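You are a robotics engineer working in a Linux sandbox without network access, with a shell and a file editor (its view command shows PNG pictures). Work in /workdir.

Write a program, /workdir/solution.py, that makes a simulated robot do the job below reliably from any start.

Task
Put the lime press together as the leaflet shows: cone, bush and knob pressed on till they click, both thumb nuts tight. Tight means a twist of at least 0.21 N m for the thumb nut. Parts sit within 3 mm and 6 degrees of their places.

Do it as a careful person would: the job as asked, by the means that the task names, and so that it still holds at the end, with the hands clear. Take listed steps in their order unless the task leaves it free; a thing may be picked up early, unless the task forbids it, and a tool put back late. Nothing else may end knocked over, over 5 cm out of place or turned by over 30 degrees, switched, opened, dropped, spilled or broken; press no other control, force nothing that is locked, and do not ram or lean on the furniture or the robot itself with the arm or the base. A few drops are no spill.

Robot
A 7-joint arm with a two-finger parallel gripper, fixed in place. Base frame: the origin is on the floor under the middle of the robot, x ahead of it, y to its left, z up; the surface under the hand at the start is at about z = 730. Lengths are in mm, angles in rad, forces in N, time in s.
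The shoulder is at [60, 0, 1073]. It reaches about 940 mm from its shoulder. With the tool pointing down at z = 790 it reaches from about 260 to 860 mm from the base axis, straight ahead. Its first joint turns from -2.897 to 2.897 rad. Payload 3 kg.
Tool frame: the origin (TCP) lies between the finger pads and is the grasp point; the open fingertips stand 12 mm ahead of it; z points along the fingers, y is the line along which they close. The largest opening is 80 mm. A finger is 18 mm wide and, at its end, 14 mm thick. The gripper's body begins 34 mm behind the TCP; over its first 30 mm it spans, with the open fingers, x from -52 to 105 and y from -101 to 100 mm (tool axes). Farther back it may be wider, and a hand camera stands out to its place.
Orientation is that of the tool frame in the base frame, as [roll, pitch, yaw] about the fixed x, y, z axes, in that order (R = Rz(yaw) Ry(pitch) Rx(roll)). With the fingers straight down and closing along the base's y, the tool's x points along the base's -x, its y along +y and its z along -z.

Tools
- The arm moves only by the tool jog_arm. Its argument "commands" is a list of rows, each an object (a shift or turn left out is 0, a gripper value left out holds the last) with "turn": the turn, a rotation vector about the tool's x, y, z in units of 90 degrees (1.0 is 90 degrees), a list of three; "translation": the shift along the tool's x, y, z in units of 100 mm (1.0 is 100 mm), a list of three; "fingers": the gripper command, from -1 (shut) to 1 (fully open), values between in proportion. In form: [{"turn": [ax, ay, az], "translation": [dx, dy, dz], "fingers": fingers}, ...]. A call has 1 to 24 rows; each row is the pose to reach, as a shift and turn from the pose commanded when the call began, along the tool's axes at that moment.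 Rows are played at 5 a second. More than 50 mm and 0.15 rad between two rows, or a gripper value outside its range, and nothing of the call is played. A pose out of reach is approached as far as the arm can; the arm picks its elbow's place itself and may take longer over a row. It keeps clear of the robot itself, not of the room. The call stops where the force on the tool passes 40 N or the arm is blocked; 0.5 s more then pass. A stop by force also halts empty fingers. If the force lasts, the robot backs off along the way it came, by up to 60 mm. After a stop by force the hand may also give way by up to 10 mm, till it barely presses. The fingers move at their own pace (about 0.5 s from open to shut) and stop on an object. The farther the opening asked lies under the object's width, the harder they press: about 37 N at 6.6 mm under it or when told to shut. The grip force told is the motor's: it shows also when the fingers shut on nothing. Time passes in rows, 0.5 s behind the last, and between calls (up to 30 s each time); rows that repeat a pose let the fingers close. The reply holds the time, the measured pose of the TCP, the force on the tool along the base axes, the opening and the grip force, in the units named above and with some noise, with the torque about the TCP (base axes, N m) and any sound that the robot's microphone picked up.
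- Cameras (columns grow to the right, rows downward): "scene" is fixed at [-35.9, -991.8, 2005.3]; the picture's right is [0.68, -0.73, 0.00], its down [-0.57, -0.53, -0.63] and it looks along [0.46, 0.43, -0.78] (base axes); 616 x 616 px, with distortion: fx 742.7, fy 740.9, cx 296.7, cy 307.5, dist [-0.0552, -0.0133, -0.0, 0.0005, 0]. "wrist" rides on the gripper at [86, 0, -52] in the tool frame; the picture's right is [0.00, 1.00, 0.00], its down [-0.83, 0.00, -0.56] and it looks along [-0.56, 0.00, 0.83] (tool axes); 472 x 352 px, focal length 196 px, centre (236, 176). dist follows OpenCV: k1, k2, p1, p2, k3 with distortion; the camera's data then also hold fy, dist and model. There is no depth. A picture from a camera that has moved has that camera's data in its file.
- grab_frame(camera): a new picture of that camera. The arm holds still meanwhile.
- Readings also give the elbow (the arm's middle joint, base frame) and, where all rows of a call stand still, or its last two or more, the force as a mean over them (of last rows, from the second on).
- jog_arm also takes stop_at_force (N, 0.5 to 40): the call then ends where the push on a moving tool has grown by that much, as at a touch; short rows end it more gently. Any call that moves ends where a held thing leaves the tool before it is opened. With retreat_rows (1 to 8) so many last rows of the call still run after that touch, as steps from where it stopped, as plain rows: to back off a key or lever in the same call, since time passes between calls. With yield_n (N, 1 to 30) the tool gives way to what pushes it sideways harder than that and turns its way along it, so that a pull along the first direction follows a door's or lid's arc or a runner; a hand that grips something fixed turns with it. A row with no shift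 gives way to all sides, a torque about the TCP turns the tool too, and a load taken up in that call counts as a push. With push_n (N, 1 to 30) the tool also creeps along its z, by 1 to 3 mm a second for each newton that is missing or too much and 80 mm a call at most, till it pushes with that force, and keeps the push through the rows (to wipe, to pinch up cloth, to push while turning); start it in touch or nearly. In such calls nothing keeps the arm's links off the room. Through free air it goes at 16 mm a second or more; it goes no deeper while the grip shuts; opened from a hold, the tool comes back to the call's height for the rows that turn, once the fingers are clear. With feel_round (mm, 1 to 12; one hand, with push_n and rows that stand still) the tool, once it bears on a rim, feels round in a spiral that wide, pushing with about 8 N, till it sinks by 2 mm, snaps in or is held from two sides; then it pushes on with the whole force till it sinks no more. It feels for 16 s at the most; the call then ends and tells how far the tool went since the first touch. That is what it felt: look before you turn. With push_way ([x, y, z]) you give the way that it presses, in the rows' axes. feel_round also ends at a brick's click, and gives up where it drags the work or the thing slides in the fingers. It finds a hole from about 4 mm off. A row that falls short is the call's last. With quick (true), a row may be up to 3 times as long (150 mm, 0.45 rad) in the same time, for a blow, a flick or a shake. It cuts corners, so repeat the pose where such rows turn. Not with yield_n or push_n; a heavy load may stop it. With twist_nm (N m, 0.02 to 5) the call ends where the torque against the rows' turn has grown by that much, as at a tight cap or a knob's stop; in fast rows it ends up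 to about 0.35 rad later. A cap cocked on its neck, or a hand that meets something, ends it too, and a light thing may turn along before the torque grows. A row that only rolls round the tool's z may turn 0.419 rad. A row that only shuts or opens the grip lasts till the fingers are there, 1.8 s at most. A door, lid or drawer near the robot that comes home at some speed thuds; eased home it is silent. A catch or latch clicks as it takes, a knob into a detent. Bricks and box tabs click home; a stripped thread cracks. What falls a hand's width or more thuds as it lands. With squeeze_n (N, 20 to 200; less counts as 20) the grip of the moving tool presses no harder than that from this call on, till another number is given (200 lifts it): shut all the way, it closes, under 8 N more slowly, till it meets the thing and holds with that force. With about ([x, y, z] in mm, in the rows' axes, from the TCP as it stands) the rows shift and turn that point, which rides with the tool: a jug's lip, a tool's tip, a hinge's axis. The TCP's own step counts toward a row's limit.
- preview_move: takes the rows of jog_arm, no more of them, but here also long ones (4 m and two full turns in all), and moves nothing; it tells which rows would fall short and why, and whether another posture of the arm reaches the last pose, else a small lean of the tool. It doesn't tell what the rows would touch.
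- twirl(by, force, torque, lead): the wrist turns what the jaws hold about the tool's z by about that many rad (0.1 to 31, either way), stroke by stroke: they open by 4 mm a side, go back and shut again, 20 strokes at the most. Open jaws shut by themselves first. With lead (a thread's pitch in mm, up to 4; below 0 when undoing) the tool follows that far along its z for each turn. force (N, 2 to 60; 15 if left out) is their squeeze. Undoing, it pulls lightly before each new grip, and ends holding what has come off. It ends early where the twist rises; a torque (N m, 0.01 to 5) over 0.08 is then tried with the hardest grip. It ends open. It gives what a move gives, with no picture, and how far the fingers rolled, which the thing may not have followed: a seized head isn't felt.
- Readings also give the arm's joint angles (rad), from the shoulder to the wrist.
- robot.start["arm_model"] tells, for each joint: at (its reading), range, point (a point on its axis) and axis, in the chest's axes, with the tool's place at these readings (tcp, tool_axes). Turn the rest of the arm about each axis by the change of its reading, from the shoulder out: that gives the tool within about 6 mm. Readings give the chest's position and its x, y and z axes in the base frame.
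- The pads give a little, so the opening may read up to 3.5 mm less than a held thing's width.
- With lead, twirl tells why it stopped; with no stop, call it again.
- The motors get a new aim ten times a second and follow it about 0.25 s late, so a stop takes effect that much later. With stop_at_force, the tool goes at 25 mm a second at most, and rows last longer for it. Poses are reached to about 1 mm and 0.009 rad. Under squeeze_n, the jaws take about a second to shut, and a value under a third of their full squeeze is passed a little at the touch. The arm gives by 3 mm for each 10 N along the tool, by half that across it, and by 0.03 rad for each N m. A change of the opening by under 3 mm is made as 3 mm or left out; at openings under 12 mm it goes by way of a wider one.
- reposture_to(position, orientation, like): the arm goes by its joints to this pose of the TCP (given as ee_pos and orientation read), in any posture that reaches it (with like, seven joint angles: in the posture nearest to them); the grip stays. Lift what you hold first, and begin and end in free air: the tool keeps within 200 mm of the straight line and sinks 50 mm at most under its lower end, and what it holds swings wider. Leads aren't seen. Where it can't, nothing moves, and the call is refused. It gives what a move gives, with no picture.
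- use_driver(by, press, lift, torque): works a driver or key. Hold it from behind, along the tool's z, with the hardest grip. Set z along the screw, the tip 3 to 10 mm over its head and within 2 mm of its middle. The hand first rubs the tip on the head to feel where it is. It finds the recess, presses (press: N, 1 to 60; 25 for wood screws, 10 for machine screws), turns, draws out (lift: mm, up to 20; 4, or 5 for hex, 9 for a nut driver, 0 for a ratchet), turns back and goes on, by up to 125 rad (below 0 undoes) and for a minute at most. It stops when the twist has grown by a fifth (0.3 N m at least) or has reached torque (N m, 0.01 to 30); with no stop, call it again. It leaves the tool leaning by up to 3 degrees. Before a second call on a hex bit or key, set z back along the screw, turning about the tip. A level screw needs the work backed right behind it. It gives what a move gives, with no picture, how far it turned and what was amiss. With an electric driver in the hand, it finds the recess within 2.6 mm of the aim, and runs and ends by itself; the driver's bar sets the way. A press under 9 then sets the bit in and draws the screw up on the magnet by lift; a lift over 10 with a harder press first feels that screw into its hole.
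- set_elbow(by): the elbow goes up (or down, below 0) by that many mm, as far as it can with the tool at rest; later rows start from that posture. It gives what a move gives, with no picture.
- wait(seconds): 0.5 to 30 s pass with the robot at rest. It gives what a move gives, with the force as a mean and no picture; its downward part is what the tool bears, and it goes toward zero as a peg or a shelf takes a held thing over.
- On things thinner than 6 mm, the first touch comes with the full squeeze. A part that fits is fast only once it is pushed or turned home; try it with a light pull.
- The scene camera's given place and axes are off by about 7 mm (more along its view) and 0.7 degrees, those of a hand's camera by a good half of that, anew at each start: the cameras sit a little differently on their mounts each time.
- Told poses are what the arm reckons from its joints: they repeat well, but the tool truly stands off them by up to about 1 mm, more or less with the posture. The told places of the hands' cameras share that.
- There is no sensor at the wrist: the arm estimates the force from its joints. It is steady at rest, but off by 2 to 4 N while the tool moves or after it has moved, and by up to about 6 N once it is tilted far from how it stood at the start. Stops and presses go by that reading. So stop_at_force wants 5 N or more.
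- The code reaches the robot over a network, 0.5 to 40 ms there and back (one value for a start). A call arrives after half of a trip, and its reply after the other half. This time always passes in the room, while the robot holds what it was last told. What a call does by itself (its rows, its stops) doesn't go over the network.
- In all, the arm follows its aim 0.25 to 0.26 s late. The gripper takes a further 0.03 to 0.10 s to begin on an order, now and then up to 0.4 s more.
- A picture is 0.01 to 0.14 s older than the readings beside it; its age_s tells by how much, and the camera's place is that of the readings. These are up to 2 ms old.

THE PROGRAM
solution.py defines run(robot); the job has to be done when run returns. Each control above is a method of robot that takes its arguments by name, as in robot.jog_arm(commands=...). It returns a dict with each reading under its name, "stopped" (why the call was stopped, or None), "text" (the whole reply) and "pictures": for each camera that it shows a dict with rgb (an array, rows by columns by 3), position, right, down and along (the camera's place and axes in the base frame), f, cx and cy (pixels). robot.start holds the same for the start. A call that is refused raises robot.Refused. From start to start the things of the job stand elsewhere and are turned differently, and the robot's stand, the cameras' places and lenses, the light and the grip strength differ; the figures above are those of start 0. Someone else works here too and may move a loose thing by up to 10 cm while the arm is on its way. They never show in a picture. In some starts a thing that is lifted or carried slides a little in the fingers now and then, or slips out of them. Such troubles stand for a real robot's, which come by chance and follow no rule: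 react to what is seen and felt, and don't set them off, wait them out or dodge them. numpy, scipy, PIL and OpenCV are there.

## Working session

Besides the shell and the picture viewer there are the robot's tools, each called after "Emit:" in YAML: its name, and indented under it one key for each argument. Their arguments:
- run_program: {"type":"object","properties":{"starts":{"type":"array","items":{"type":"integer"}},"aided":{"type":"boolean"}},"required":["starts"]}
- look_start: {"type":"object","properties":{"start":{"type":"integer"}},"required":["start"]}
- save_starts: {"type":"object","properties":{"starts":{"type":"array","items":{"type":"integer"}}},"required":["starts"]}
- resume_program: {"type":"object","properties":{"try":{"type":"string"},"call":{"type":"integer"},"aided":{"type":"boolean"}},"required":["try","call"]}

Start 0 reads:
clock: 0.0
ee_pos: [265.7, -308.4, 992.3]
orientation: [-3.142, 0.0, 3.141]
contact_force: [0.0, 0.0, 0.0]
ft_torque: [0.0, 0.0, 0.0]
finger_gap: 79.9
grasp_force: 0.0
joint angles: [-0.977, -0.435, -0.005, 2.737, -0.002, 0.84, -0.981]
elbow: [26.9, 48.2, 1394.2]
chest position: [0.0, -0.0, 1073.1]
chest axes: [[1.0, -0.0002, 0.0], [0.0002, 1.0, 0.0], [0.0, 0.0, 1.0]]
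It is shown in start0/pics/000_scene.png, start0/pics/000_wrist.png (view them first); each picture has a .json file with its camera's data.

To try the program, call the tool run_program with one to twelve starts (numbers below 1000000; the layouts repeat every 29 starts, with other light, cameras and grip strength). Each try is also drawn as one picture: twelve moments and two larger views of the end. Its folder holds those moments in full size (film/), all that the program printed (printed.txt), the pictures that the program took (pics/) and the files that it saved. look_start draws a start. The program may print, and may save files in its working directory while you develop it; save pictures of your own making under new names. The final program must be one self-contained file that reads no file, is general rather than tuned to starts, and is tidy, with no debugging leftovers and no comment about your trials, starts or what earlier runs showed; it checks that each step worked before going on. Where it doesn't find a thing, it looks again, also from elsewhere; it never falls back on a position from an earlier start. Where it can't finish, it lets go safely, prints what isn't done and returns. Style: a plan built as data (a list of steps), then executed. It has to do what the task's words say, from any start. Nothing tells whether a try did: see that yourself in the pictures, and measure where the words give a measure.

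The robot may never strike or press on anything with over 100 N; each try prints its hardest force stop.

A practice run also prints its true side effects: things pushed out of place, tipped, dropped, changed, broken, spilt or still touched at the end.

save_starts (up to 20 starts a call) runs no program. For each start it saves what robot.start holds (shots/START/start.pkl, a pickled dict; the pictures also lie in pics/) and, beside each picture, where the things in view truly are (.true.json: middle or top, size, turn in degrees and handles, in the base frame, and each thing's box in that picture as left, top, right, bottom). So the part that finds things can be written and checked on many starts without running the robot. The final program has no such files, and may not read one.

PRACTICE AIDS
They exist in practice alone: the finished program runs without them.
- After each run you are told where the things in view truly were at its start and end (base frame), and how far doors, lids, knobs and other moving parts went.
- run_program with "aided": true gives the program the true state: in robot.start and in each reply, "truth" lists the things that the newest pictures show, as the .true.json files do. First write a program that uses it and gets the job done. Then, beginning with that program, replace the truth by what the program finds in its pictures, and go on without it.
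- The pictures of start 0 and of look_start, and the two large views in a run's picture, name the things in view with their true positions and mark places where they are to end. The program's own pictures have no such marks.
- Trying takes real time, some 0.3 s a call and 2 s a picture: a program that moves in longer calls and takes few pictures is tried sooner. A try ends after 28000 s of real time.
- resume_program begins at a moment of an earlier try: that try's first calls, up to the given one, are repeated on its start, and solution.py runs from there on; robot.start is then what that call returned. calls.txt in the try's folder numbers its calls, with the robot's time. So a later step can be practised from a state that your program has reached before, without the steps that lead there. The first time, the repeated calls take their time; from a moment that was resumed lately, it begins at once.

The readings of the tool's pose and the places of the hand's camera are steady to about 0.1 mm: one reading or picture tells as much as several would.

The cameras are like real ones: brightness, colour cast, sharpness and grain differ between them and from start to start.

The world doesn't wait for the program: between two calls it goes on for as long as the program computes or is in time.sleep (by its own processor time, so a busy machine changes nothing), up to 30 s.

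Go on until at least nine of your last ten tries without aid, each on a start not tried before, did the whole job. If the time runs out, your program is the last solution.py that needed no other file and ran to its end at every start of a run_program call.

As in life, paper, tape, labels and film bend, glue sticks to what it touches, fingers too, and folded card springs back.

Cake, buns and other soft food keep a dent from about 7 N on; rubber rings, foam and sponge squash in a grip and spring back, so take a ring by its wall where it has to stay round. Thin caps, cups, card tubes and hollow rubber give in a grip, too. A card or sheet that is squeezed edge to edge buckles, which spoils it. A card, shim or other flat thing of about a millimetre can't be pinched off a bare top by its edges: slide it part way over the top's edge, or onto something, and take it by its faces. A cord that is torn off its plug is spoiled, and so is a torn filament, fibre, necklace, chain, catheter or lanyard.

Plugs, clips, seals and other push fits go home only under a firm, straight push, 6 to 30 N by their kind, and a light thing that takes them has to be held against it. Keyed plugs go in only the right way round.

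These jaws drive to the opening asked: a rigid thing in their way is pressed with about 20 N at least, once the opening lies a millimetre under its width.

```bash
cd /workdir; ls -laR . | head -50; cat start0/pics/*.json; nproc; free -g; python3 -V; python3 -c "import numpy, scipy, cv2, PIL; print(numpy.__version__, scipy.__version__, cv2.__version__, PIL.__version__)"; pip list 2>/dev/null
```

```text
.:
total 16
drwxr-xr-x  4 agent agent 4096 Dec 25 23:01 .
drwxr-xr-x 22 root  root  4096 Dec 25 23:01 ..
drwxr-xr-x  2 agent agent 4096 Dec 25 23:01 pics
drwxr-xr-x  3 agent agent 4096 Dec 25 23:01 start0

./pics:
total 8
drwxr-xr-x 2 agent agent 4096 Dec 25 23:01 .
drwxr-xr-x 4 agent agent 4096 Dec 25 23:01 ..

./start0:
total 12
drwxr-xr-x 3 agent agent 4096 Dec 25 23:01 .
drwxr-xr-x 4 agent agent 4096 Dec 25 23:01 ..
drwxr-xr-x 2 agent agent 4096 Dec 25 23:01 pics

./start0/pics:
total 748
drwxr-xr-x 2 agent agent   4096 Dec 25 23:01 .
drwxr-xr-x 3 agent agent   4096 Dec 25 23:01 ..
-rw-r--r-- 1 agent agent    274 Jan  1  1970 000_scene.json
-rw-r--r-- 1 agent agent 566269 Jan  1  1970 000_scene.png
-rw-r--r-- 1 agent agent    194 Jan  1  1970 000_wrist.json
-rw-r--r-- 1 agent agent 179459 Jan  1  1970 000_wrist.png
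{"position": [-35.9, -991.8, 2005.3], "right": [0.6796, -0.7336, 0.0], "down": [-0.5718, -0.5296, -0.6266], "along": [0.4597, 0.4258, -0.7794], "f": 742.7, "cx": 296.7, "cy": 307.5, "fy": 740.9, "dist": [-0.0552, -0.0133, -0.0, 0.0005, 0], "model": "radial", "age_s": 0.099}{"position": [179.2, -307.6, 1043.7], "right": [-0.0004, 1.0, 0.0003], "down": [0.8265, 0.0002, 0.5629], "along": [0.5629, 0.0005, -0.8265], "f": 196.3, "cx": 236.0, "cy": 176.0, "age_s": 0.101}2
               total        used        free      shared  buff/cache   available
Mem:               3           0           3           0           0           3
Swap:              0           0           0
Python 3.13.15
2.3.5 1.16.1 4.12.0 12.3.0
```

View /workdir/start0/pics/000_scene.png

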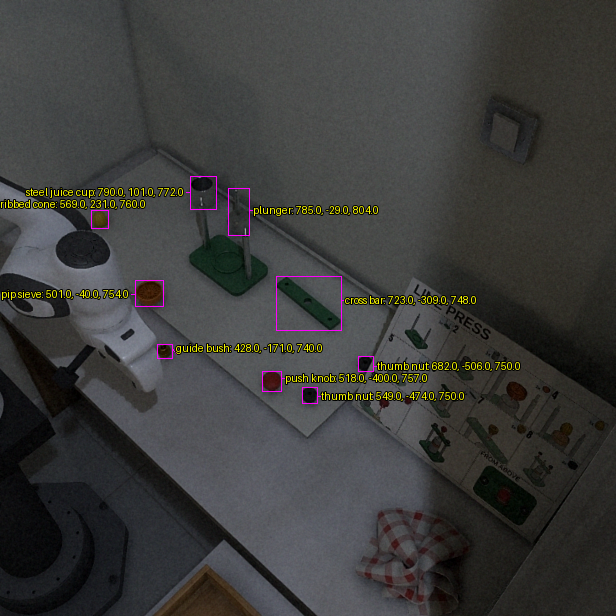

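View /workdir/start0/pics/000_wrist.png

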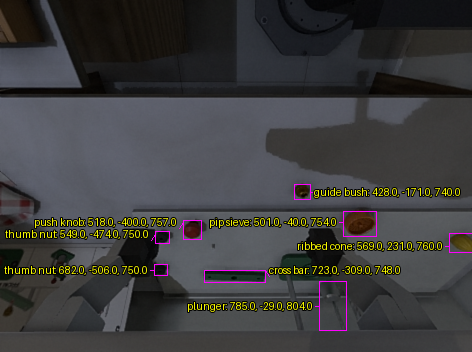

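Emit:
save_starts:
  starts: [0,1,2,3,4,5,6,7,8,9,10,11,12,13,14,15,16,17,18,19]

```text
shots/0: start.pkl, pics/000_scene.true.json, pics/000_wrist.true.json
shots/1: start.pkl, pics/000_scene.true.json, pics/000_wrist.true.json
shots/2: start.pkl, pics/000_scene.true.json, pics/000_wrist.true.json
shots/3: start.pkl, pics/000_scene.true.json, pics/000_wrist.true.json
shots/4: start.pkl, pics/000_scene.true.json, pics/000_wrist.true.json
shots/5: start.pkl, pics/000_scene.true.json, pics/000_wrist.true.json
shots/6: start.pkl, pics/000_scene.true.json, pics/000_wrist.true.json
shots/7: start.pkl, pics/000_scene.true.json, pics/000_wrist.true.json
shots/8: start.pkl, pics/000_scene.true.json, pics/000_wrist.true.json
shots/9: start.pkl, pics/000_scene.true.json, pics/000_wrist.true.json
shots/10: start.pkl, pics/000_scene.true.json, pics/000_wrist.true.json
shots/11: start.pkl, pics/000_scene.true.json, pics/000_wrist.true.json
shots/12: start.pkl, pics/000_scene.true.json, pics/000_wrist.true.json
shots/13: start.pkl, pics/000_scene.true.json, pics/000_wrist.true.json
shots/14: start.pkl, pics/000_scene.true.json, pics/000_wrist.true.json
shots/15: start.pkl, pics/000_scene.true.json, pics/000_wrist.true.json
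shots/16: start.pkl, pics/000_scene.true.json, pics/000_wrist.true.json
shots/17: start.pkl, pics/000_scene.true.json, pics/000_wrist.true.json
shots/18: start.pkl, pics/000_scene.true.json, pics/000_wrist.true.json
shots/19: start.pkl, pics/000_scene.true.json, pics/000_wrist.true.json
```

Emit:
look_start:
  start: 1

```text
clock: 0.0
ee_pos: [410.9, 380.3, 1001.8]
orientation: [-3.142, 0.0, 3.142]
contact_force: [0.0, 0.0, 0.0]
ft_torque: [0.0, 0.0, 0.0]
finger_gap: 80.1
grasp_force: 0.0
joint angles: [0.824, -0.005, 0.002, 2.267, 0.0, 0.881, 0.826]
elbow: [115.0, 59.0, 1389.0]
chest position: [-0.0, 0.0, 1073.1]
chest axes: [[1.0, 0.0, 0.0], [0.0, 1.0, 0.0], [0.0, 0.0, 1.0]]
pictures: runs/002_start1/pics/000_scene.png, runs/002_start1/pics/000_wrist.png
```

```bash
cd /workdir; ls -R shots/0 runs; python3 -c "
import pickle, json
s=pickle.load(open('shots/0/start.pkl','rb'))
for k,v in s.items():
    if k=='pictures':
        for c,p in v.items():
            print(c,{kk:(vv if kk!='rgb' else (vv.shape, vv.dtype)) for kk,vv in p.items()})
    else: print(k,':',v)
"; cat shots/0/pics/000_scene.true.json
```

```text
runs:
002_start1

runs/002_start1:
pics

runs/002_start1/pics:
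000_scene.json
000_scene.png
000_wrist.json
000_wrist.png

shots/0:
pics
start.pkl

shots/0/pics:
000_scene.json
000_scene.png
000_scene.true.json
000_wrist.json
000_wrist.png
000_wrist.true.json
stopped : None
text : clock: 0.0
ee_pos: [265.7, -308.4, 992.3]
orientation: [-3.142, 0.0, 3.141]
contact_force: [0.0, 0.0, 0.0]
ft_torque: [0.0, 0.0, 0.0]
finger_gap: 79.9
grasp_force: 0.0
joint angles: [-0.977, -0.435, -0.005, 2.737, -0.002, 0.84, -0.981]
elbow: [26.9, 48.2, 1394.2]
chest position: [0.0, -0.0, 1073.1]
chest axes: [[1.0, -0.0002, 0.0], [0.0002, 1.0, 0.0], [0.0, 0.0, 1.0]]
clock : 0.0
ee_pos : [265.7, -308.4, 992.3]
orientation : [-3.142, 0.0, 3.141]
contact_force : [0.0, 0.0, 0.0]
ft_torque : [0.0, 0.0, 0.0]
finger_gap : 79.9
grasp_force : 0.0
joint angles : [-0.977, -0.435, -0.005, 2.737, -0.002, 0.84, -0.981]
elbow : [26.9, 48.2, 1394.2]
chest position : [0.0, -0.0, 1073.1]
chest axes : [[1.0, -0.0002, 0.0], [0.0002, 1.0, 0.0], [0.0, 0.0, 1.0]]
scene {'position': array([ -35.9, -991.8, 2005.3]), 'right': array([ 0.6796, -0.7336,  0.    ]), 'down': array([-0.5718, -0.5296, -0.6266]), 'along': array([ 0.4597,  0.4258, -0.7794]), 'f': 742.7, 'cx': 296.7, 'cy': 307.5, 'fy': 740.9, 'dist': array([-0.0552, -0.0133, -0.    ,  0.0005,  0.    ]), 'model': 'radial', 'age_s': 0.099, 'rgb': ((616, 616, 3), dtype('uint8'))}
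wrist {'position': array([ 179.2, -307.6, 1043.7]), 'right': array([-4.e-04,  1.e+00,  3.e-04]), 'down': array([8.265e-01, 2.000e-04, 5.629e-01]), 'along': array([ 5.629e-01,  5.000e-04, -8.265e-01]), 'f': 196.3, 'cx': 236.0, 'cy': 176.0, 'age_s': 0.101, 'rgb': ((352, 472, 3), dtype('uint8'))}
arm_model : {'at': [-0.97773, -0.43494, -0.00489, 2.73685, -0.00209, 0.83933, -0.98053], 'range': [[-2.86234, 2.86234], [-1.72788, 1.72788], [-2.86234, 2.86234], [0.10472, 3.03687], [-2.86234, 2.86234], [-0.57596, 3.12414], [-3.64774, 2.07694]], 'point': [[60.0, 0.0, 0.0], [60.0, 0.0, 0.0], [-14.4, 110.4, 286.6], [27.1, 48.1, 321.3], [216.7, -235.2, 126.4], [216.7, -235.2, 126.4], [265.8, -308.3, 19.4]], 'axis': [[0.0, 0.0, 1.0], [0.8292, 0.5589, 0.0], [-0.2355, 0.3494, 0.9069], [0.8317, 0.5553, 0.002], [0.4145, -0.6184, -0.6677], [0.8309, 0.5565, 0.0004], [0.0006, -0.0001, -1.0]], 'slides': [False, False, False, False, False, False, False], 'tcp': [265.8, -308.3, -80.6], 'tool_axes': [[-1.0, 0.0002, -0.0006], [0.0002, 1.0, -0.0001], [0.0006, -0.0001, -1.0]]}
{"time_s": 0.0, "things": [{"name": "steel juice cup", "centre": [790.0, 101.0, 772.0], "size": [58.0, 58.0, 60.0], "yaw": -76.0, "tilt": 0, "foot_top_z": [742.0, 802.0], "box": [190, 176, 216, 209]}, {"name": "pip sieve", "centre": [501.0, -40.0, 754.0], "size": [58.0, 58.0, 24.0], "yaw": -179.0, "tilt": 0, "foot_top_z": [742.0, 766.0], "box": [135, 280, 163, 306]}, {"name": "plunger", "centre": [785.0, -29.0, 804.0], "size": [49.0, 49.0, 125.0], "yaw": 93.0, "tilt": 0, "foot_top_z": [742.0, 867.0], "box": [228, 188, 249, 235]}, {"name": "cross bar", "centre": [723.0, -309.0, 748.0], "size": [170.0, 32.0, 12.0], "yaw": 86.0, "tilt": 0, "foot_top_z": [742.0, 754.0], "box": [276, 276, 341, 330]}, {"name": "ribbed cone", "centre":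 [569.0, 231.0, 760.0], "size": [36.0, 36.0, 36.0], "yaw": 178.0, "tilt": 0, "foot_top_z": [742.0, 778.0], "box": [91, 210, 108, 228]}, {"name": "guide bush", "centre": [428.0, -171.0, 740.0], "size": [28.0, 28.0, 21.0], "yaw": -152.0, "tilt": 180, "foot_top_z": [730.0, 751.0], "box": [157, 344, 172, 358]}, {"name": "thumb nut", "centre": [549.0, -474.0, 750.0], "size": [30.0, 30.0, 17.0], "yaw": -176.0, "tilt": 0, "foot_top_z": [742.0, 759.0], "box": [302, 387, 317, 403]}, {"name": "thumb nut", "centre": [682.0, -506.0, 750.0], "size": [30.0, 30.0, 17.0], "yaw": -124.0, "tilt": 0, "foot_top_z": [742.0, 759.0], "box": [358, 356, 373, 371]}, {"name": "push knob", "centre": [518.0, -400.0, 757.0], "size": [38.0, 38.0, 31.0], "yaw": -106.0, "tilt": 0, "foot_top_z": [742.0, 773.0], "box": [262, 371, 281, 391]}]}
```

View /workdir/runs/002_start1/pics/000_scene.png

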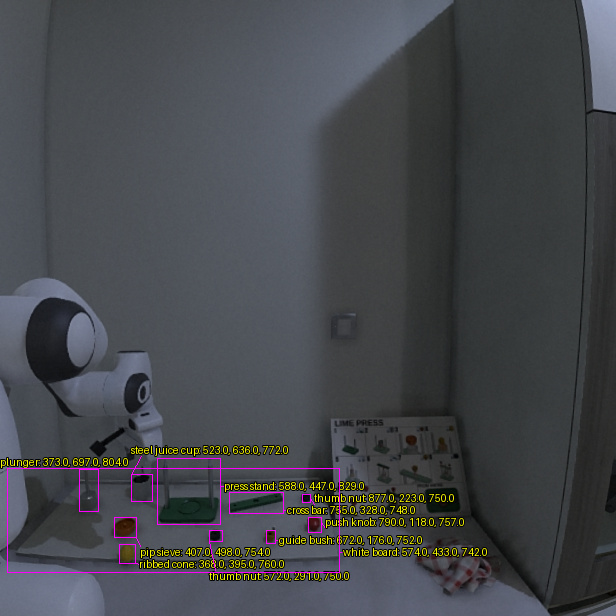

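View /workdir/runs/002_start1/pics/000_wrist.png

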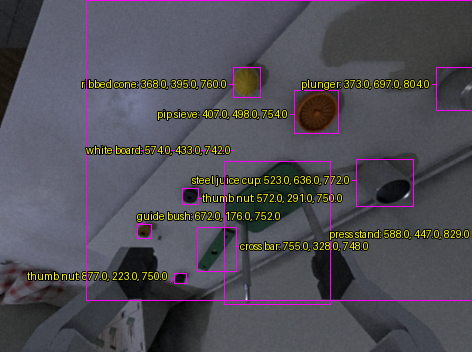

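```bash
cd /workdir; cat > tab.py <<'E'
import pickle, json, sys, glob, os
import numpy as np
for i in sorted(int(d) for d in os.listdir('shots')):
    s=pickle.load(open(f'shots/{i}/start.pkl','rb'))
    sc=s['pictures']['scene']; w=s['pictures']['wrist']
    print('==',i,'ee',s['ee_pos'],s['orientation'],'chest',s['chest position'],'scene',sc['position'],sc['f'],sc['rgb'].shape,'wrist',w['f'],w['rgb'].shape, 'dist' in w)
    th={}
    for c in ('scene','wrist'):
        for t in json.load(open(f'shots/{i}/pics/000_{c}.true.json'))['things']:
            th[(t['name'],tuple(t['centre']))]=t
    for k in sorted(th):
        t=th[k]; print('   ',t['name'],t['centre'],t['size'],t['yaw'],t['tilt'],t['foot_top_z'],{a:b for a,b in t.items() if a not in('name','centre','size','yaw','tilt','foot_top_z','box')} or '')
E
python3 tab.py
```

```text
== 0 ee [265.7, -308.4, 992.3] [-3.142, 0.0, 3.141] chest [0.0, -0.0, 1073.1] scene [ -35.9 -991.8 2005.3] 742.7 (616, 616, 3) wrist 196.3 (352, 472, 3) False
    cross bar [723.0, -309.0, 748.0] [170.0, 32.0, 12.0] 86.0 0 [742.0, 754.0] 
    guide bush [428.0, -171.0, 740.0] [28.0, 28.0, 21.0] -152.0 180 [730.0, 751.0] 
    pip sieve [501.0, -40.0, 754.0] [58.0, 58.0, 24.0] -179.0 0 [742.0, 766.0] 
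    plunger [785.0, -29.0, 804.0] [49.0, 49.0, 125.0] 93.0 0 [742.0, 867.0] 
    push knob [518.0, -400.0, 757.0] [38.0, 38.0, 31.0] -106.0 0 [742.0, 773.0] 
    ribbed cone [569.0, 231.0, 760.0] [36.0, 36.0, 36.0] 178.0 0 [742.0, 778.0] 
    steel juice cup [790.0, 101.0, 772.0] [58.0, 58.0, 60.0] -76.0 0 [742.0, 802.0] 
    thumb nut [549.0, -474.0, 750.0] [30.0, 30.0, 17.0] -176.0 0 [742.0, 759.0] 
    thumb nut [682.0, -506.0, 750.0] [30.0, 30.0, 17.0] -124.0 0 [742.0, 759.0] 
== 1 ee [410.9, 380.3, 1001.8] [-3.142, 0.0, 3.142] chest [-0.0, 0.0, 1073.1] scene [  56.  -494.6 1461.3] 362.8 (616, 616, 3) wrist 196.3 (352, 472, 3) False
    cross bar [755.0, 328.0, 748.0] [170.0, 32.0, 12.0] -26.0 0 [742.0, 754.0] 
    guide bush [672.0, 176.0, 752.0] [28.0, 28.0, 21.0] 149.0 0 [742.0, 763.0] 
    pip sieve [407.0, 498.0, 754.0] [58.0, 58.0, 24.0] -163.0 0 [742.0, 766.0] 
    plunger [373.0, 697.0, 804.0] [49.0, 49.0, 125.0] 172.0 0 [742.0, 867.0] 
    press stand [588.0, 447.0, 829.0] [170.0, 110.0, 175.0] -45.0 0 [742.0, 917.0] 
    push knob [790.0, 118.0, 757.0] [38.0, 38.0, 31.0] 155.0 0 [742.0, 773.0] 
    ribbed cone [368.0, 395.0, 760.0] [36.0, 36.0, 36.0] -153.0 0 [742.0, 778.0] 
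    steel juice cup [523.0, 636.0, 772.0] [58.0, 58.0, 60.0] -64.0 0 [742.0, 802.0] 
    thumb nut [572.0, 291.0, 750.0] [30.0, 30.0, 17.0] -132.0 0 [742.0, 759.0] 
    thumb nut [877.0, 223.0, 750.0] [30.0, 30.0, 17.0] -86.0 0 [742.0, 759.0] 
    white board [574.0, 433.0, 742.0] [860.0, 360.0, 24.0] -45.0 0 [730.0, 754.0] 
== 2 ee [484.9, 8.5, 1000.6] [-3.142, 0.0, 3.141] chest [0.1, 0.2, 1073.0] scene [  50.4 -829.9 1499. ] 494.6 (616, 616, 3) wrist 196.3 (352, 472, 3) False
    cross bar [799.0, -281.0, 748.0] [170.0, 32.0, 12.0] 72.0 0 [742.0, 754.0] 
    guide bush [594.0, -206.0, 752.0] [28.0, 28.0, 21.0] -111.0 0 [742.0, 763.0] 
    pip sieve [691.0, 423.0, 754.0] [58.0, 58.0, 24.0] -32.0 0 [742.0, 766.0] 
    plunger [826.0, 92.0, 804.0] [49.0, 49.0, 125.0] -6.0 0 [742.0, 867.0] 
    press stand [732.0, 50.0, 829.0] [170.0, 110.0, 175.0] -90.0 0 [742.0, 917.0] 
    push knob [644.0, -339.0, 757.0] [38.0, 38.0, 31.0] 158.0 0 [742.0, 773.0] 
    ribbed cone [650.0, 239.0, 760.0] [36.0, 36.0, 36.0] -141.0 0 [742.0, 778.0] 
    steel juice cup [844.0, 380.0, 772.0] [58.0, 58.0, 60.0] -162.0 0 [742.0, 802.0] 
    thumb nut [689.0, -133.0, 750.0] [30.0, 30.0, 17.0] -101.0 0 [742.0, 759.0] 
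    thumb nut [860.0, -72.0, 750.0] [30.0, 30.0, 17.0] 80.0 0 [742.0, 759.0] 
    white board [712.0, 50.0, 742.0] [860.0, 360.0, 24.0] -90.0 0 [730.0, 754.0] 
== 3 ee [350.2, 413.5, 1051.1] [3.142, 0.0, 3.142] chest [-0.1, -0.1, 1073.1] scene [ 684.  -621.2 2108.3] 661.1 (616, 616, 3) wrist 196.3 (352, 472, 3) False
    cross bar [757.0, 377.0, 748.0] [170.0, 32.0, 12.0] 78.0 0 [742.0, 754.0] 
    guide bush [625.0, 218.0, 752.0] [28.0, 28.0, 21.0] -151.0 0 [742.0, 763.0] 
    pip sieve [426.0, 362.0, 754.0] [58.0, 58.0, 24.0] -159.0 0 [742.0, 766.0] 
    plunger [342.0, 651.0, 804.0] [49.0, 49.0, 125.0] 136.0 0 [742.0, 867.0] 
    press stand [588.0, 447.0, 829.0] [170.0, 110.0, 175.0] -45.0 0 [742.0, 917.0] 
    push knob [750.0, 106.0, 757.0] [38.0, 38.0, 31.0] 46.0 0 [742.0, 773.0] 
    ribbed cone [312.0, 460.0, 760.0] [36.0, 36.0, 36.0] 93.0 0 [742.0, 778.0] 
    steel juice cup [375.0, 781.0, 772.0] [58.0, 58.0, 60.0] -40.0 0 [742.0, 802.0] 
    thumb nut [363.0, 427.0, 750.0] [30.0, 30.0, 17.0] 119.0 0 [742.0, 759.0] 
    thumb nut [890.0, 243.0, 750.0] [30.0, 30.0, 17.0] -22.0 0 [742.0, 759.0] 
    white board [574.0, 433.0, 742.0] [860.0, 360.0, 24.0] -45.0 0 [730.0, 754.0] 
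== 4 ee [485.3, 29.6, 1012.0] [3.141, 0.0, -3.14] chest [-0.1, -0.1, 1072.9] scene [ 668.6 -821.6 1947.5] 687.0 (616, 616, 3) wrist 196.3 (352, 472, 3) False
    cross bar [755.0, 314.0, 748.0] [170.0, 32.0, 12.0] 158.0 0 [742.0, 754.0] 
    guide bush [713.0, 120.0, 752.0] [28.0, 28.0, 21.0] 8.0 0 [742.0, 763.0] 
    plunger [388.0, 752.0, 804.0] [49.0, 49.0, 125.0] 135.0 0 [742.0, 867.0] 
    push knob [583.0, 213.0, 757.0] [38.0, 38.0, 31.0] -99.0 0 [742.0, 773.0] 
    ribbed cone [411.0, 344.0, 760.0] [36.0, 36.0, 36.0] -55.0 0 [742.0, 778.0] 
    steel juice cup [509.0, 570.0, 772.0] [58.0, 58.0, 60.0] -79.0 0 [742.0, 802.0] 
    thumb nut [703.0, 239.0, 750.0] [30.0, 30.0, 17.0] 45.0 0 [742.0, 759.0] 
    thumb nut [847.0, 224.0, 750.0] [30.0, 30.0, 17.0] 133.0 0 [742.0, 759.0] 
== 5 ee [-23.7, 409.9, 1040.6] [3.141, 0.0, 3.141] chest [0.0, -0.1, 1073.2] scene [ 399.8 -642.1 1460.1] 362.2 (616, 616, 3) wrist 196.3 (352, 472, 3) False
    cross bar [688.0, 516.0, 748.0] [170.0, 32.0, 12.0] -53.0 0 [742.0, 754.0] 
    guide bush [430.0, 433.0, 752.0] [28.0, 28.0, 21.0] 148.0 0 [742.0, 763.0] 
    pip sieve [209.0, 752.0, 754.0] [58.0, 58.0, 24.0] -89.0 0 [742.0, 766.0] 
    plunger [383.0, 810.0, 804.0] [49.0, 49.0, 125.0] -153.0 0 [742.0, 867.0] 
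    push knob [496.0, 380.0, 757.0] [38.0, 38.0, 31.0] 43.0 0 [742.0, 773.0] 
    ribbed cone [241.0, 576.0, 760.0] [36.0, 36.0, 36.0] -99.0 0 [742.0, 778.0] 
    steel juice cup [367.0, 690.0, 772.0] [58.0, 58.0, 60.0] 122.0 0 [742.0, 802.0] 
    thumb nut [580.0, 207.0, 750.0] [30.0, 30.0, 17.0] -157.0 0 [742.0, 759.0] 
    thumb nut [655.0, 400.0, 750.0] [30.0, 30.0, 17.0] 173.0 0 [742.0, 759.0] 
== 6 ee [366.0, 108.1, 1090.3] [3.142, 0.0, -3.142] chest [-0.1, 0.0, 1073.0] scene [ 212.7 -849.3 1712.5] 547.9 (616, 616, 3) wrist 196.3 (352, 472, 3) False
    cross bar [706.0, -379.0, 748.0] [170.0, 32.0, 12.0] -93.0 0 [742.0, 754.0] 
    guide bush [597.0, -239.0, 752.0] [28.0, 28.0, 21.0] 98.0 0 [742.0, 763.0] 
    pip sieve [523.0, 193.0, 754.0] [58.0, 58.0, 24.0] 116.0 0 [742.0, 766.0] 
    plunger [754.0, 177.0, 804.0] [49.0, 49.0, 125.0] 135.0 0 [742.0, 867.0] 
    push knob [502.0, -210.0, 757.0] [38.0, 38.0, 31.0] -155.0 0 [742.0, 773.0] 
    ribbed cone [523.0, -38.0, 760.0] [36.0, 36.0, 36.0] -112.0 0 [742.0, 778.0] 
    steel juice cup [802.0, -98.0, 772.0] [58.0, 58.0, 60.0] 66.0 0 [742.0, 802.0] 
    thumb nut [527.0, -320.0, 750.0] [30.0, 30.0, 17.0] 17.0 0 [742.0, 759.0] 
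    thumb nut [690.0, -257.0, 750.0] [30.0, 30.0, 17.0] 147.0 0 [742.0, 759.0] 
== 7 ee [348.9, 336.3, 1042.9] [3.141, 0.0, -3.142] chest [0.1, -0.0, 1073.1] scene [  35.6 -722.4 1774.3] 473.2 (616, 616, 3) wrist 196.3 (352, 472, 3) False
    cross bar [752.0, -290.0, 748.0] [170.0, 32.0, 12.0] -90.0 0 [742.0, 754.0] 
    guide bush [464.0, -89.0, 744.0] [28.0, 28.0, 21.0] 87.0 90 [724.0, 763.0] 
    pip sieve [596.0, 271.0, 754.0] [58.0, 58.0, 24.0] -7.0 0 [742.0, 766.0] 
    plunger [694.0, 138.0, 804.0] [49.0, 49.0, 125.0] -151.0 0 [742.0, 867.0] 
    push knob [596.0, -435.0, 757.0] [38.0, 38.0, 31.0] 51.0 0 [742.0, 773.0] 
    ribbed cone [523.0, 179.0, 760.0] [36.0, 36.0, 36.0] -167.0 0 [742.0, 778.0] 
    steel juice cup [727.0, 340.0, 772.0] [58.0, 58.0, 60.0] 57.0 0 [742.0, 802.0] 
    thumb nut [522.0, 40.0, 750.0] [30.0, 30.0, 17.0] -174.0 0 [742.0, 759.0] 
    thumb nut [690.0, -297.0, 750.0] [30.0, 30.0, 17.0] -117.0 0 [742.0, 759.0] 
== 8 ee [453.1, 97.5, 1061.3] [-3.142, 0.0, 3.141] chest [-0.0, -0.1, 1073.1] scene [ 642.3 -922.4 1769.1] 601.3 (616, 616, 3) wrist 196.3 (352, 472, 3) False
    cross bar [849.0, 243.0, 748.0] [170.0, 32.0, 12.0] 126.0 0 [742.0, 754.0] 
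    guide bush [502.0, 397.0, 752.0] [28.0, 28.0, 21.0] 99.0 0 [742.0, 763.0] 
    pip sieve [366.0, 556.0, 754.0] [58.0, 58.0, 24.0] -176.0 0 [742.0, 766.0] 
    push knob [526.0, 305.0, 757.0] [38.0, 38.0, 31.0] 7.0 0 [742.0, 773.0] 
    ribbed cone [253.0, 567.0, 760.0] [36.0, 36.0, 36.0] 123.0 0 [742.0, 778.0] 
    steel juice cup [657.0, 520.0, 772.0] [58.0, 58.0, 60.0] 40.0 0 [742.0, 802.0] 
    thumb nut [694.0, 383.0, 750.0] [30.0, 30.0, 17.0] -23.0 0 [742.0, 759.0] 
    thumb nut [742.0, 225.0, 750.0] [30.0, 30.0, 17.0] -116.0 0 [742.0, 759.0] 
== 9 ee [349.7, 137.3, 1068.5] [-3.14, -0.002, 3.14] chest [0.0, 0.1, 1073.1] scene [   93.6 -1046.2  1619.7] 540.0 (616, 616, 3) wrist 196.3 (352, 472, 3) False
    cross bar [708.0, -267.0, 748.0] [170.0, 32.0, 12.0] -179.0 0 [742.0, 754.0] 
    guide bush [432.0, -251.0, 740.0] [28.0, 28.0, 21.0] -137.0 180 [730.0, 751.0] 
    pip sieve [611.0, 145.0, 754.0] [58.0, 58.0, 24.0] 145.0 0 [742.0, 766.0] 
    plunger [805.0, 171.0, 804.0] [49.0, 49.0, 125.0] 36.0 0 [742.0, 867.0] 
    push knob [590.0, -373.0, 757.0] [38.0, 38.0, 31.0] -20.0 0 [742.0, 773.0] 
    ribbed cone [499.0, -38.0, 760.0] [36.0, 36.0, 36.0] -134.0 0 [742.0, 778.0] 
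    steel juice cup [803.0, -150.0, 772.0] [58.0, 58.0, 60.0] 176.0 0 [742.0, 802.0] 
    thumb nut [541.0, -291.0, 750.0] [30.0, 30.0, 17.0] -95.0 0 [742.0, 759.0] 
    thumb nut [749.0, -526.0, 750.0] [30.0, 30.0, 17.0] -131.0 0 [742.0, 759.0] 
== 10 ee [483.7, -38.1, 1038.4] [3.141, 0.0, -3.141] chest [-0.0, 0.1, 1072.8] scene [  55.4 -646.7 1296.9] 361.1 (616, 616, 3) wrist 196.3 (352, 472, 3) False
    cross bar [675.0, -365.0, 748.0] [170.0, 32.0, 12.0] -176.0 0 [742.0, 754.0] 
    guide bush [617.0, -459.0, 752.0] [28.0, 28.0, 21.0] -153.0 0 [742.0, 763.0] 
    pip sieve [486.0, 139.0, 754.0] [58.0, 58.0, 24.0] 25.0 0 [742.0, 766.0] 
    plunger [667.0, 307.0, 804.0] [49.0, 49.0, 125.0] -50.0 0 [742.0, 867.0] 
    press stand [682.0, -50.0, 829.0] [170.0, 110.0, 175.0] -90.0 0 [742.0, 917.0] 
    push knob [581.0, -218.0, 757.0] [38.0, 38.0, 31.0] -27.0 0 [742.0, 773.0] 
    ribbed cone [552.0, 0.0, 760.0] [36.0, 36.0, 36.0] -58.0 0 [742.0, 778.0] 
    steel juice cup [754.0, 109.0, 772.0] [58.0, 58.0, 60.0] -54.0 0 [742.0, 802.0] 
    thumb nut [545.0, -112.0, 750.0] [30.0, 30.0, 17.0] -63.0 0 [742.0, 759.0] 
    thumb nut [646.0, -304.0, 750.0] [30.0, 30.0, 17.0] 134.0 0 [742.0, 759.0] 
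    white board [662.0, -50.0, 742.0] [860.0, 360.0, 24.0] -90.0 0 [730.0, 754.0] 
== 11 ee [339.2, 337.9, 1084.8] [-3.142, 0.0, 3.14] chest [0.0, -0.1, 1073.0] scene [ 222.9 -495.  1456.3] 372.5 (616, 616, 3) wrist 196.3 (352, 472, 3) False
    cross bar [685.0, -341.0, 748.0] [170.0, 32.0, 12.0] 64.0 0 [742.0, 754.0] 
    guide bush [540.0, -298.0, 752.0] [28.0, 28.0, 21.0] -115.0 0 [742.0, 763.0] 
    pip sieve [562.0, 312.0, 754.0] [58.0, 58.0, 24.0] -61.0 0 [742.0, 766.0] 
    plunger [761.0, 304.0, 804.0] [49.0, 49.0, 125.0] 95.0 0 [742.0, 867.0] 
    push knob [528.0, -365.0, 757.0] [38.0, 38.0, 31.0] -75.0 0 [742.0, 773.0] 
    ribbed cone [511.0, 59.0, 760.0] [36.0, 36.0, 36.0] -178.0 0 [742.0, 778.0] 
    steel juice cup [790.0, 152.0, 772.0] [58.0, 58.0, 60.0] -18.0 0 [742.0, 802.0] 
    thumb nut [576.0, 16.0, 750.0] [30.0, 30.0, 17.0] -3.0 0 [742.0, 759.0] 
    thumb nut [816.0, -329.0, 750.0] [30.0, 30.0, 17.0] 75.0 0 [742.0, 759.0] 
== 12 ee [468.0, 128.2, 997.6] [3.142, 0.0, 3.14] chest [0.2, -0.1, 1073.0] scene [ 399.5 -644.1 1296.4] 362.0 (616, 616, 3) wrist 196.3 (352, 472, 3) False
    cross bar [685.0, -446.0, 748.0] [170.0, 32.0, 12.0] 154.0 0 [742.0, 754.0] 
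    guide bush [531.0, -171.0, 752.0] [28.0, 28.0, 21.0] -171.0 0 [742.0, 763.0] 
    pip sieve [504.0, 101.0, 754.0] [58.0, 58.0, 24.0] 97.0 0 [742.0, 766.0] 
    plunger [714.0, 285.0, 804.0] [49.0, 49.0, 125.0] -2.0 0 [742.0, 867.0] 
    press stand [682.0, -100.0, 829.0] [170.0, 110.0, 175.0] -90.0 0 [742.0, 917.0] 
    push knob [504.0, -408.0, 757.0] [38.0, 38.0, 31.0] -104.0 0 [742.0, 773.0] 
    ribbed cone [576.0, 227.0, 760.0] [36.0, 36.0, 36.0] -54.0 0 [742.0, 778.0] 
    steel juice cup [683.0, 98.0, 772.0] [58.0, 58.0, 60.0] 93.0 0 [742.0, 802.0] 
    thumb nut [538.0, -234.0, 750.0] [30.0, 30.0, 17.0] 6.0 0 [742.0, 759.0] 
    thumb nut [803.0, -233.0, 750.0] [30.0, 30.0, 17.0] 179.0 0 [742.0, 759.0] 
    white board [662.0, -100.0, 742.0] [860.0, 360.0, 24.0] -90.0 0 [730.0, 754.0] 
== 13 ee [475.7, 93.5, 1043.7] [3.142, 0.0, 3.14] chest [0.2, -0.0, 1073.0] scene [  81.3 -860.8 1589.5] 514.6 (616, 616, 3) wrist 196.3 (352, 472, 3) False
    cross bar [723.0, -197.0, 748.0] [170.0, 32.0, 12.0] -32.0 0 [742.0, 754.0] 
    guide bush [544.0, -124.0, 752.0] [28.0, 28.0, 21.0] 105.0 0 [742.0, 763.0] 
    pip sieve [488.0, 30.0, 754.0] [58.0, 58.0, 24.0] -144.0 0 [742.0, 766.0] 
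    plunger [682.0, 360.0, 804.0] [49.0, 49.0, 125.0] 157.0 0 [742.0, 867.0] 
    press stand [682.0, 0.0, 829.0] [170.0, 110.0, 175.0] -90.0 0 [742.0, 917.0] 
    push knob [567.0, -315.0, 757.0] [38.0, 38.0, 31.0] -115.0 0 [742.0, 773.0] 
    ribbed cone [615.0, 254.0, 760.0] [36.0, 36.0, 36.0] -25.0 0 [742.0, 778.0] 
    steel juice cup [698.0, 226.0, 772.0] [58.0, 58.0, 60.0] 148.0 0 [742.0, 802.0] 
    thumb nut [620.0, 119.0, 750.0] [30.0, 30.0, 17.0] -54.0 0 [742.0, 759.0] 
    thumb nut [704.0, -348.0, 750.0] [30.0, 30.0, 17.0] -168.0 0 [742.0, 759.0] 
    white board [662.0, 0.0, 742.0] [860.0, 360.0, 24.0] -90.0 0 [730.0, 754.0] 
== 14 ee [491.4, 175.5, 1064.6] [3.14, 0.001, 3.14] chest [0.0, -0.0, 1073.1] scene [ 710.3 -568.8 1597.3] 491.1 (616, 616, 3) wrist 196.3 (352, 472, 3) False
    cross bar [795.0, 264.0, 748.0] [170.0, 32.0, 12.0] 178.0 0 [742.0, 754.0] 
    guide bush [728.0, 117.0, 752.0] [28.0, 28.0, 21.0] 101.0 0 [742.0, 763.0] 
    pip sieve [366.0, 447.0, 754.0] [58.0, 58.0, 24.0] -128.0 0 [742.0, 766.0] 
    plunger [501.0, 679.0, 804.0] [49.0, 49.0, 125.0] 25.0 0 [742.0, 867.0] 
    press stand [553.0, 482.0, 829.0] [170.0, 110.0, 175.0] -45.0 0 [742.0, 917.0] 
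    push knob [595.0, 191.0, 757.0] [38.0, 38.0, 31.0] -13.0 0 [742.0, 773.0] 
    ribbed cone [269.0, 590.0, 760.0] [36.0, 36.0, 36.0] -91.0 0 [742.0, 778.0] 
    steel juice cup [471.0, 593.0, 772.0] [58.0, 58.0, 60.0] 30.0 0 [742.0, 802.0] 
    thumb nut [565.0, 336.0, 750.0] [30.0, 30.0, 17.0] -24.0 0 [742.0, 759.0] 
    thumb nut [679.0, 440.0, 750.0] [30.0, 30.0, 17.0] 113.0 0 [742.0, 759.0] 
    white board [539.0, 468.0, 742.0] [860.0, 360.0, 24.0] -45.0 0 [730.0, 754.0] 
== 15 ee [436.4, 211.8, 1057.3] [-3.142, 0.0, 3.14] chest [-0.0, 0.1, 1073.0] scene [ -95.2  365.7 1420.9] 531.1 (616, 616, 3) wrist 196.3 (352, 472, 3) False
    cross bar [774.0, -261.0, 748.0] [170.0, 32.0, 12.0] 61.0 0 [742.0, 754.0] 
    guide bush [584.0, -109.0, 752.0] [28.0, 28.0, 21.0] -88.0 0 [742.0, 763.0] 
    pip sieve [622.0, 152.0, 754.0] [58.0, 58.0, 24.0] -15.0 0 [742.0, 766.0] 
    plunger [710.0, 254.0, 804.0] [49.0, 49.0, 125.0] 5.0 0 [742.0, 867.0] 
    press stand [682.0, 0.0, 829.0] [170.0, 110.0, 175.0] -90.0 0 [742.0, 917.0] 
    push knob [527.0, -362.0, 757.0] [38.0, 38.0, 31.0] 124.0 0 [742.0, 773.0] 
    ribbed cone [554.0, 25.0, 760.0] [36.0, 36.0, 36.0] -3.0 0 [742.0, 778.0] 
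    steel juice cup [785.0, 207.0, 772.0] [58.0, 58.0, 60.0] 74.0 0 [742.0, 802.0] 
    thumb nut [471.0, 153.0, 743.0] [30.0, 30.0, 17.0] 103.0 48 [724.0, 762.0] 
    thumb nut [675.0, -206.0, 750.0] [30.0, 30.0, 17.0] 64.0 0 [742.0, 759.0] 
    white board [662.0, 0.0, 742.0] [860.0, 360.0, 24.0] -90.0 0 [730.0, 754.0] 
== 16 ee [388.8, 132.5, 1089.5] [3.138, 0.0, -3.141] chest [0.0, -0.1, 1072.9] scene [ 645.3 -755.2 1945.8] 694.1 (616, 616, 3) wrist 196.3 (352, 472, 3) False
    cross bar [743.0, 415.0, 748.0] [170.0, 32.0, 12.0] -44.0 0 [742.0, 754.0] 
    guide bush [698.0, 122.0, 752.0] [28.0, 28.0, 21.0] -88.0 0 [742.0, 763.0] 
    plunger [329.0, 790.0, 804.0] [49.0, 49.0, 125.0] 150.0 0 [742.0, 867.0] 
    push knob [716.0, 185.0, 757.0] [38.0, 38.0, 31.0] -137.0 0 [742.0, 773.0] 
    ribbed cone [385.0, 454.0, 760.0] [36.0, 36.0, 36.0] -52.0 0 [742.0, 778.0] 
    steel juice cup [514.0, 660.0, 772.0] [58.0, 58.0, 60.0] 32.0 0 [742.0, 802.0] 
    thumb nut [628.0, 156.0, 750.0] [30.0, 30.0, 17.0] -29.0 0 [742.0, 759.0] 
    thumb nut [698.0, 347.0, 750.0] [30.0, 30.0, 17.0] 140.0 0 [742.0, 759.0] 
== 17 ee [407.1, 12.9, 1077.8] [3.141, 0.004, -3.138] chest [-0.1, 0.1, 1073.0] scene [ 156.9 -811.9 1693.8] 516.4 (616, 616, 3) wrist 196.3 (352, 472, 3) False
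    cross bar [714.0, -244.0, 748.0] [170.0, 32.0, 12.0] -87.0 0 [742.0, 754.0] 
    guide bush [533.0, -322.0, 752.0] [28.0, 28.0, 21.0] -153.0 0 [742.0, 763.0] 
    pip sieve [528.0, 115.0, 754.0] [58.0, 58.0, 24.0] 107.0 0 [742.0, 766.0] 
    plunger [806.0, 58.0, 804.0] [49.0, 49.0, 125.0] 105.0 0 [742.0, 867.0] 
    press stand [682.0, -50.0, 829.0] [170.0, 110.0, 175.0] -90.0 0 [742.0, 917.0] 
    push knob [554.0, -440.0, 757.0] [38.0, 38.0, 31.0] -172.0 0 [742.0, 773.0] 
    ribbed cone [530.0, 25.0, 760.0] [36.0, 36.0, 36.0] 99.0 0 [742.0, 778.0] 
    steel juice cup [676.0, 165.0, 772.0] [58.0, 58.0, 60.0] -167.0 0 [742.0, 802.0] 
    thumb nut [595.0, -129.0, 750.0] [30.0, 30.0, 17.0] 25.0 0 [742.0, 759.0] 
    thumb nut [682.0, -396.0, 750.0] [30.0, 30.0, 17.0] 13.0 0 [742.0, 759.0] 
    white board [662.0, -50.0, 742.0] [860.0, 360.0, 24.0] -90.0 0 [730.0, 754.0] 
== 18 ee [401.0, 88.4, 1069.5] [-3.141, 0.0, 3.141] chest [0.2, -0.1, 1073.2] scene [ 568.4 -336.4 1747.6] 503.1 (616, 616, 3) wrist 196.3 (352, 472, 3) False
    cross bar [782.0, 386.0, 748.0] [170.0, 32.0, 12.0] -46.0 0 [742.0, 754.0] 
    guide bush [610.0, 211.0, 752.0] [28.0, 28.0, 21.0] -135.0 0 [742.0, 763.0] 
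    pip sieve [325.0, 480.0, 754.0] [58.0, 58.0, 24.0] 108.0 0 [742.0, 766.0] 
    plunger [288.0, 767.0, 804.0] [49.0, 49.0, 125.0] -72.0 0 [742.0, 867.0] 
    push knob [675.0, 184.0, 757.0] [38.0, 38.0, 31.0] -121.0 0 [742.0, 773.0] 
    steel juice cup [363.0, 668.0, 772.0] [58.0, 58.0, 60.0] -128.0 0 [742.0, 802.0] 
    thumb nut [545.0, 285.0, 750.0] [30.0, 30.0, 17.0] -78.0 0 [742.0, 759.0] 
    thumb nut [618.0, 365.0, 750.0] [30.0, 30.0, 17.0] -51.0 0 [742.0, 759.0] 
== 19 ee [432.5, 104.5, 1044.2] [-3.141, 0.0, 3.141] chest [0.1, -0.2, 1073.0] scene [  28.4 -968.7 1581. ] 525.4 (616, 616, 3) wrist 196.3 (352, 472, 3) False
    cross bar [661.0, -292.0, 748.0] [170.0, 32.0, 12.0] 60.0 0 [742.0, 754.0] 
    guide bush [542.0, 8.0, 752.0] [28.0, 28.0, 21.0] -26.0 0 [742.0, 763.0] 
    pip sieve [546.0, -152.0, 754.0] [58.0, 58.0, 24.0] -67.0 0 [742.0, 766.0] 
    plunger [729.0, 132.0, 804.0] [49.0, 49.0, 125.0] -134.0 0 [742.0, 867.0] 
    press stand [682.0, -50.0, 829.0] [170.0, 110.0, 175.0] -90.0 0 [742.0, 917.0] 
    push knob [623.0, -458.0, 757.0] [38.0, 38.0, 31.0] -96.0 0 [742.0, 773.0] 
    ribbed cone [539.0, 111.0, 760.0] [36.0, 36.0, 36.0] 55.0 0 [742.0, 778.0] 
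    steel juice cup [757.0, 336.0, 772.0] [58.0, 58.0, 60.0] -40.0 0 [742.0, 802.0] 
    thumb nut [470.0, -37.0, 742.0] [30.0, 30.0, 17.0] 116.0 44 [722.0, 763.0] 
    thumb nut [806.0, -362.0, 750.0] [30.0, 30.0, 17.0] 170.0 0 [742.0, 759.0] 
    white board [662.0, -50.0, 742.0] [860.0, 360.0, 24.0] -90.0 0 [730.0, 754.0] 
```

Emit:
save_starts:
  starts: [20,21,22,23,24,25,26,27,28]

```text
shots/20: start.pkl, pics/000_scene.true.json, pics/000_wrist.true.json
shots/21: start.pkl, pics/000_scene.true.json, pics/000_wrist.true.json
shots/22: start.pkl, pics/000_scene.true.json, pics/000_wrist.true.json
shots/23: start.pkl, pics/000_scene.true.json, pics/000_wrist.true.json
shots/24: start.pkl, pics/000_scene.true.json, pics/000_wrist.true.json
shots/25: start.pkl, pics/000_scene.true.json, pics/000_wrist.true.json
shots/26: start.pkl, pics/000_scene.true.json, pics/000_wrist.true.json
shots/27: start.pkl, pics/000_scene.true.json, pics/000_wrist.true.json
shots/28: start.pkl, pics/000_scene.true.json, pics/000_wrist.true.json
```

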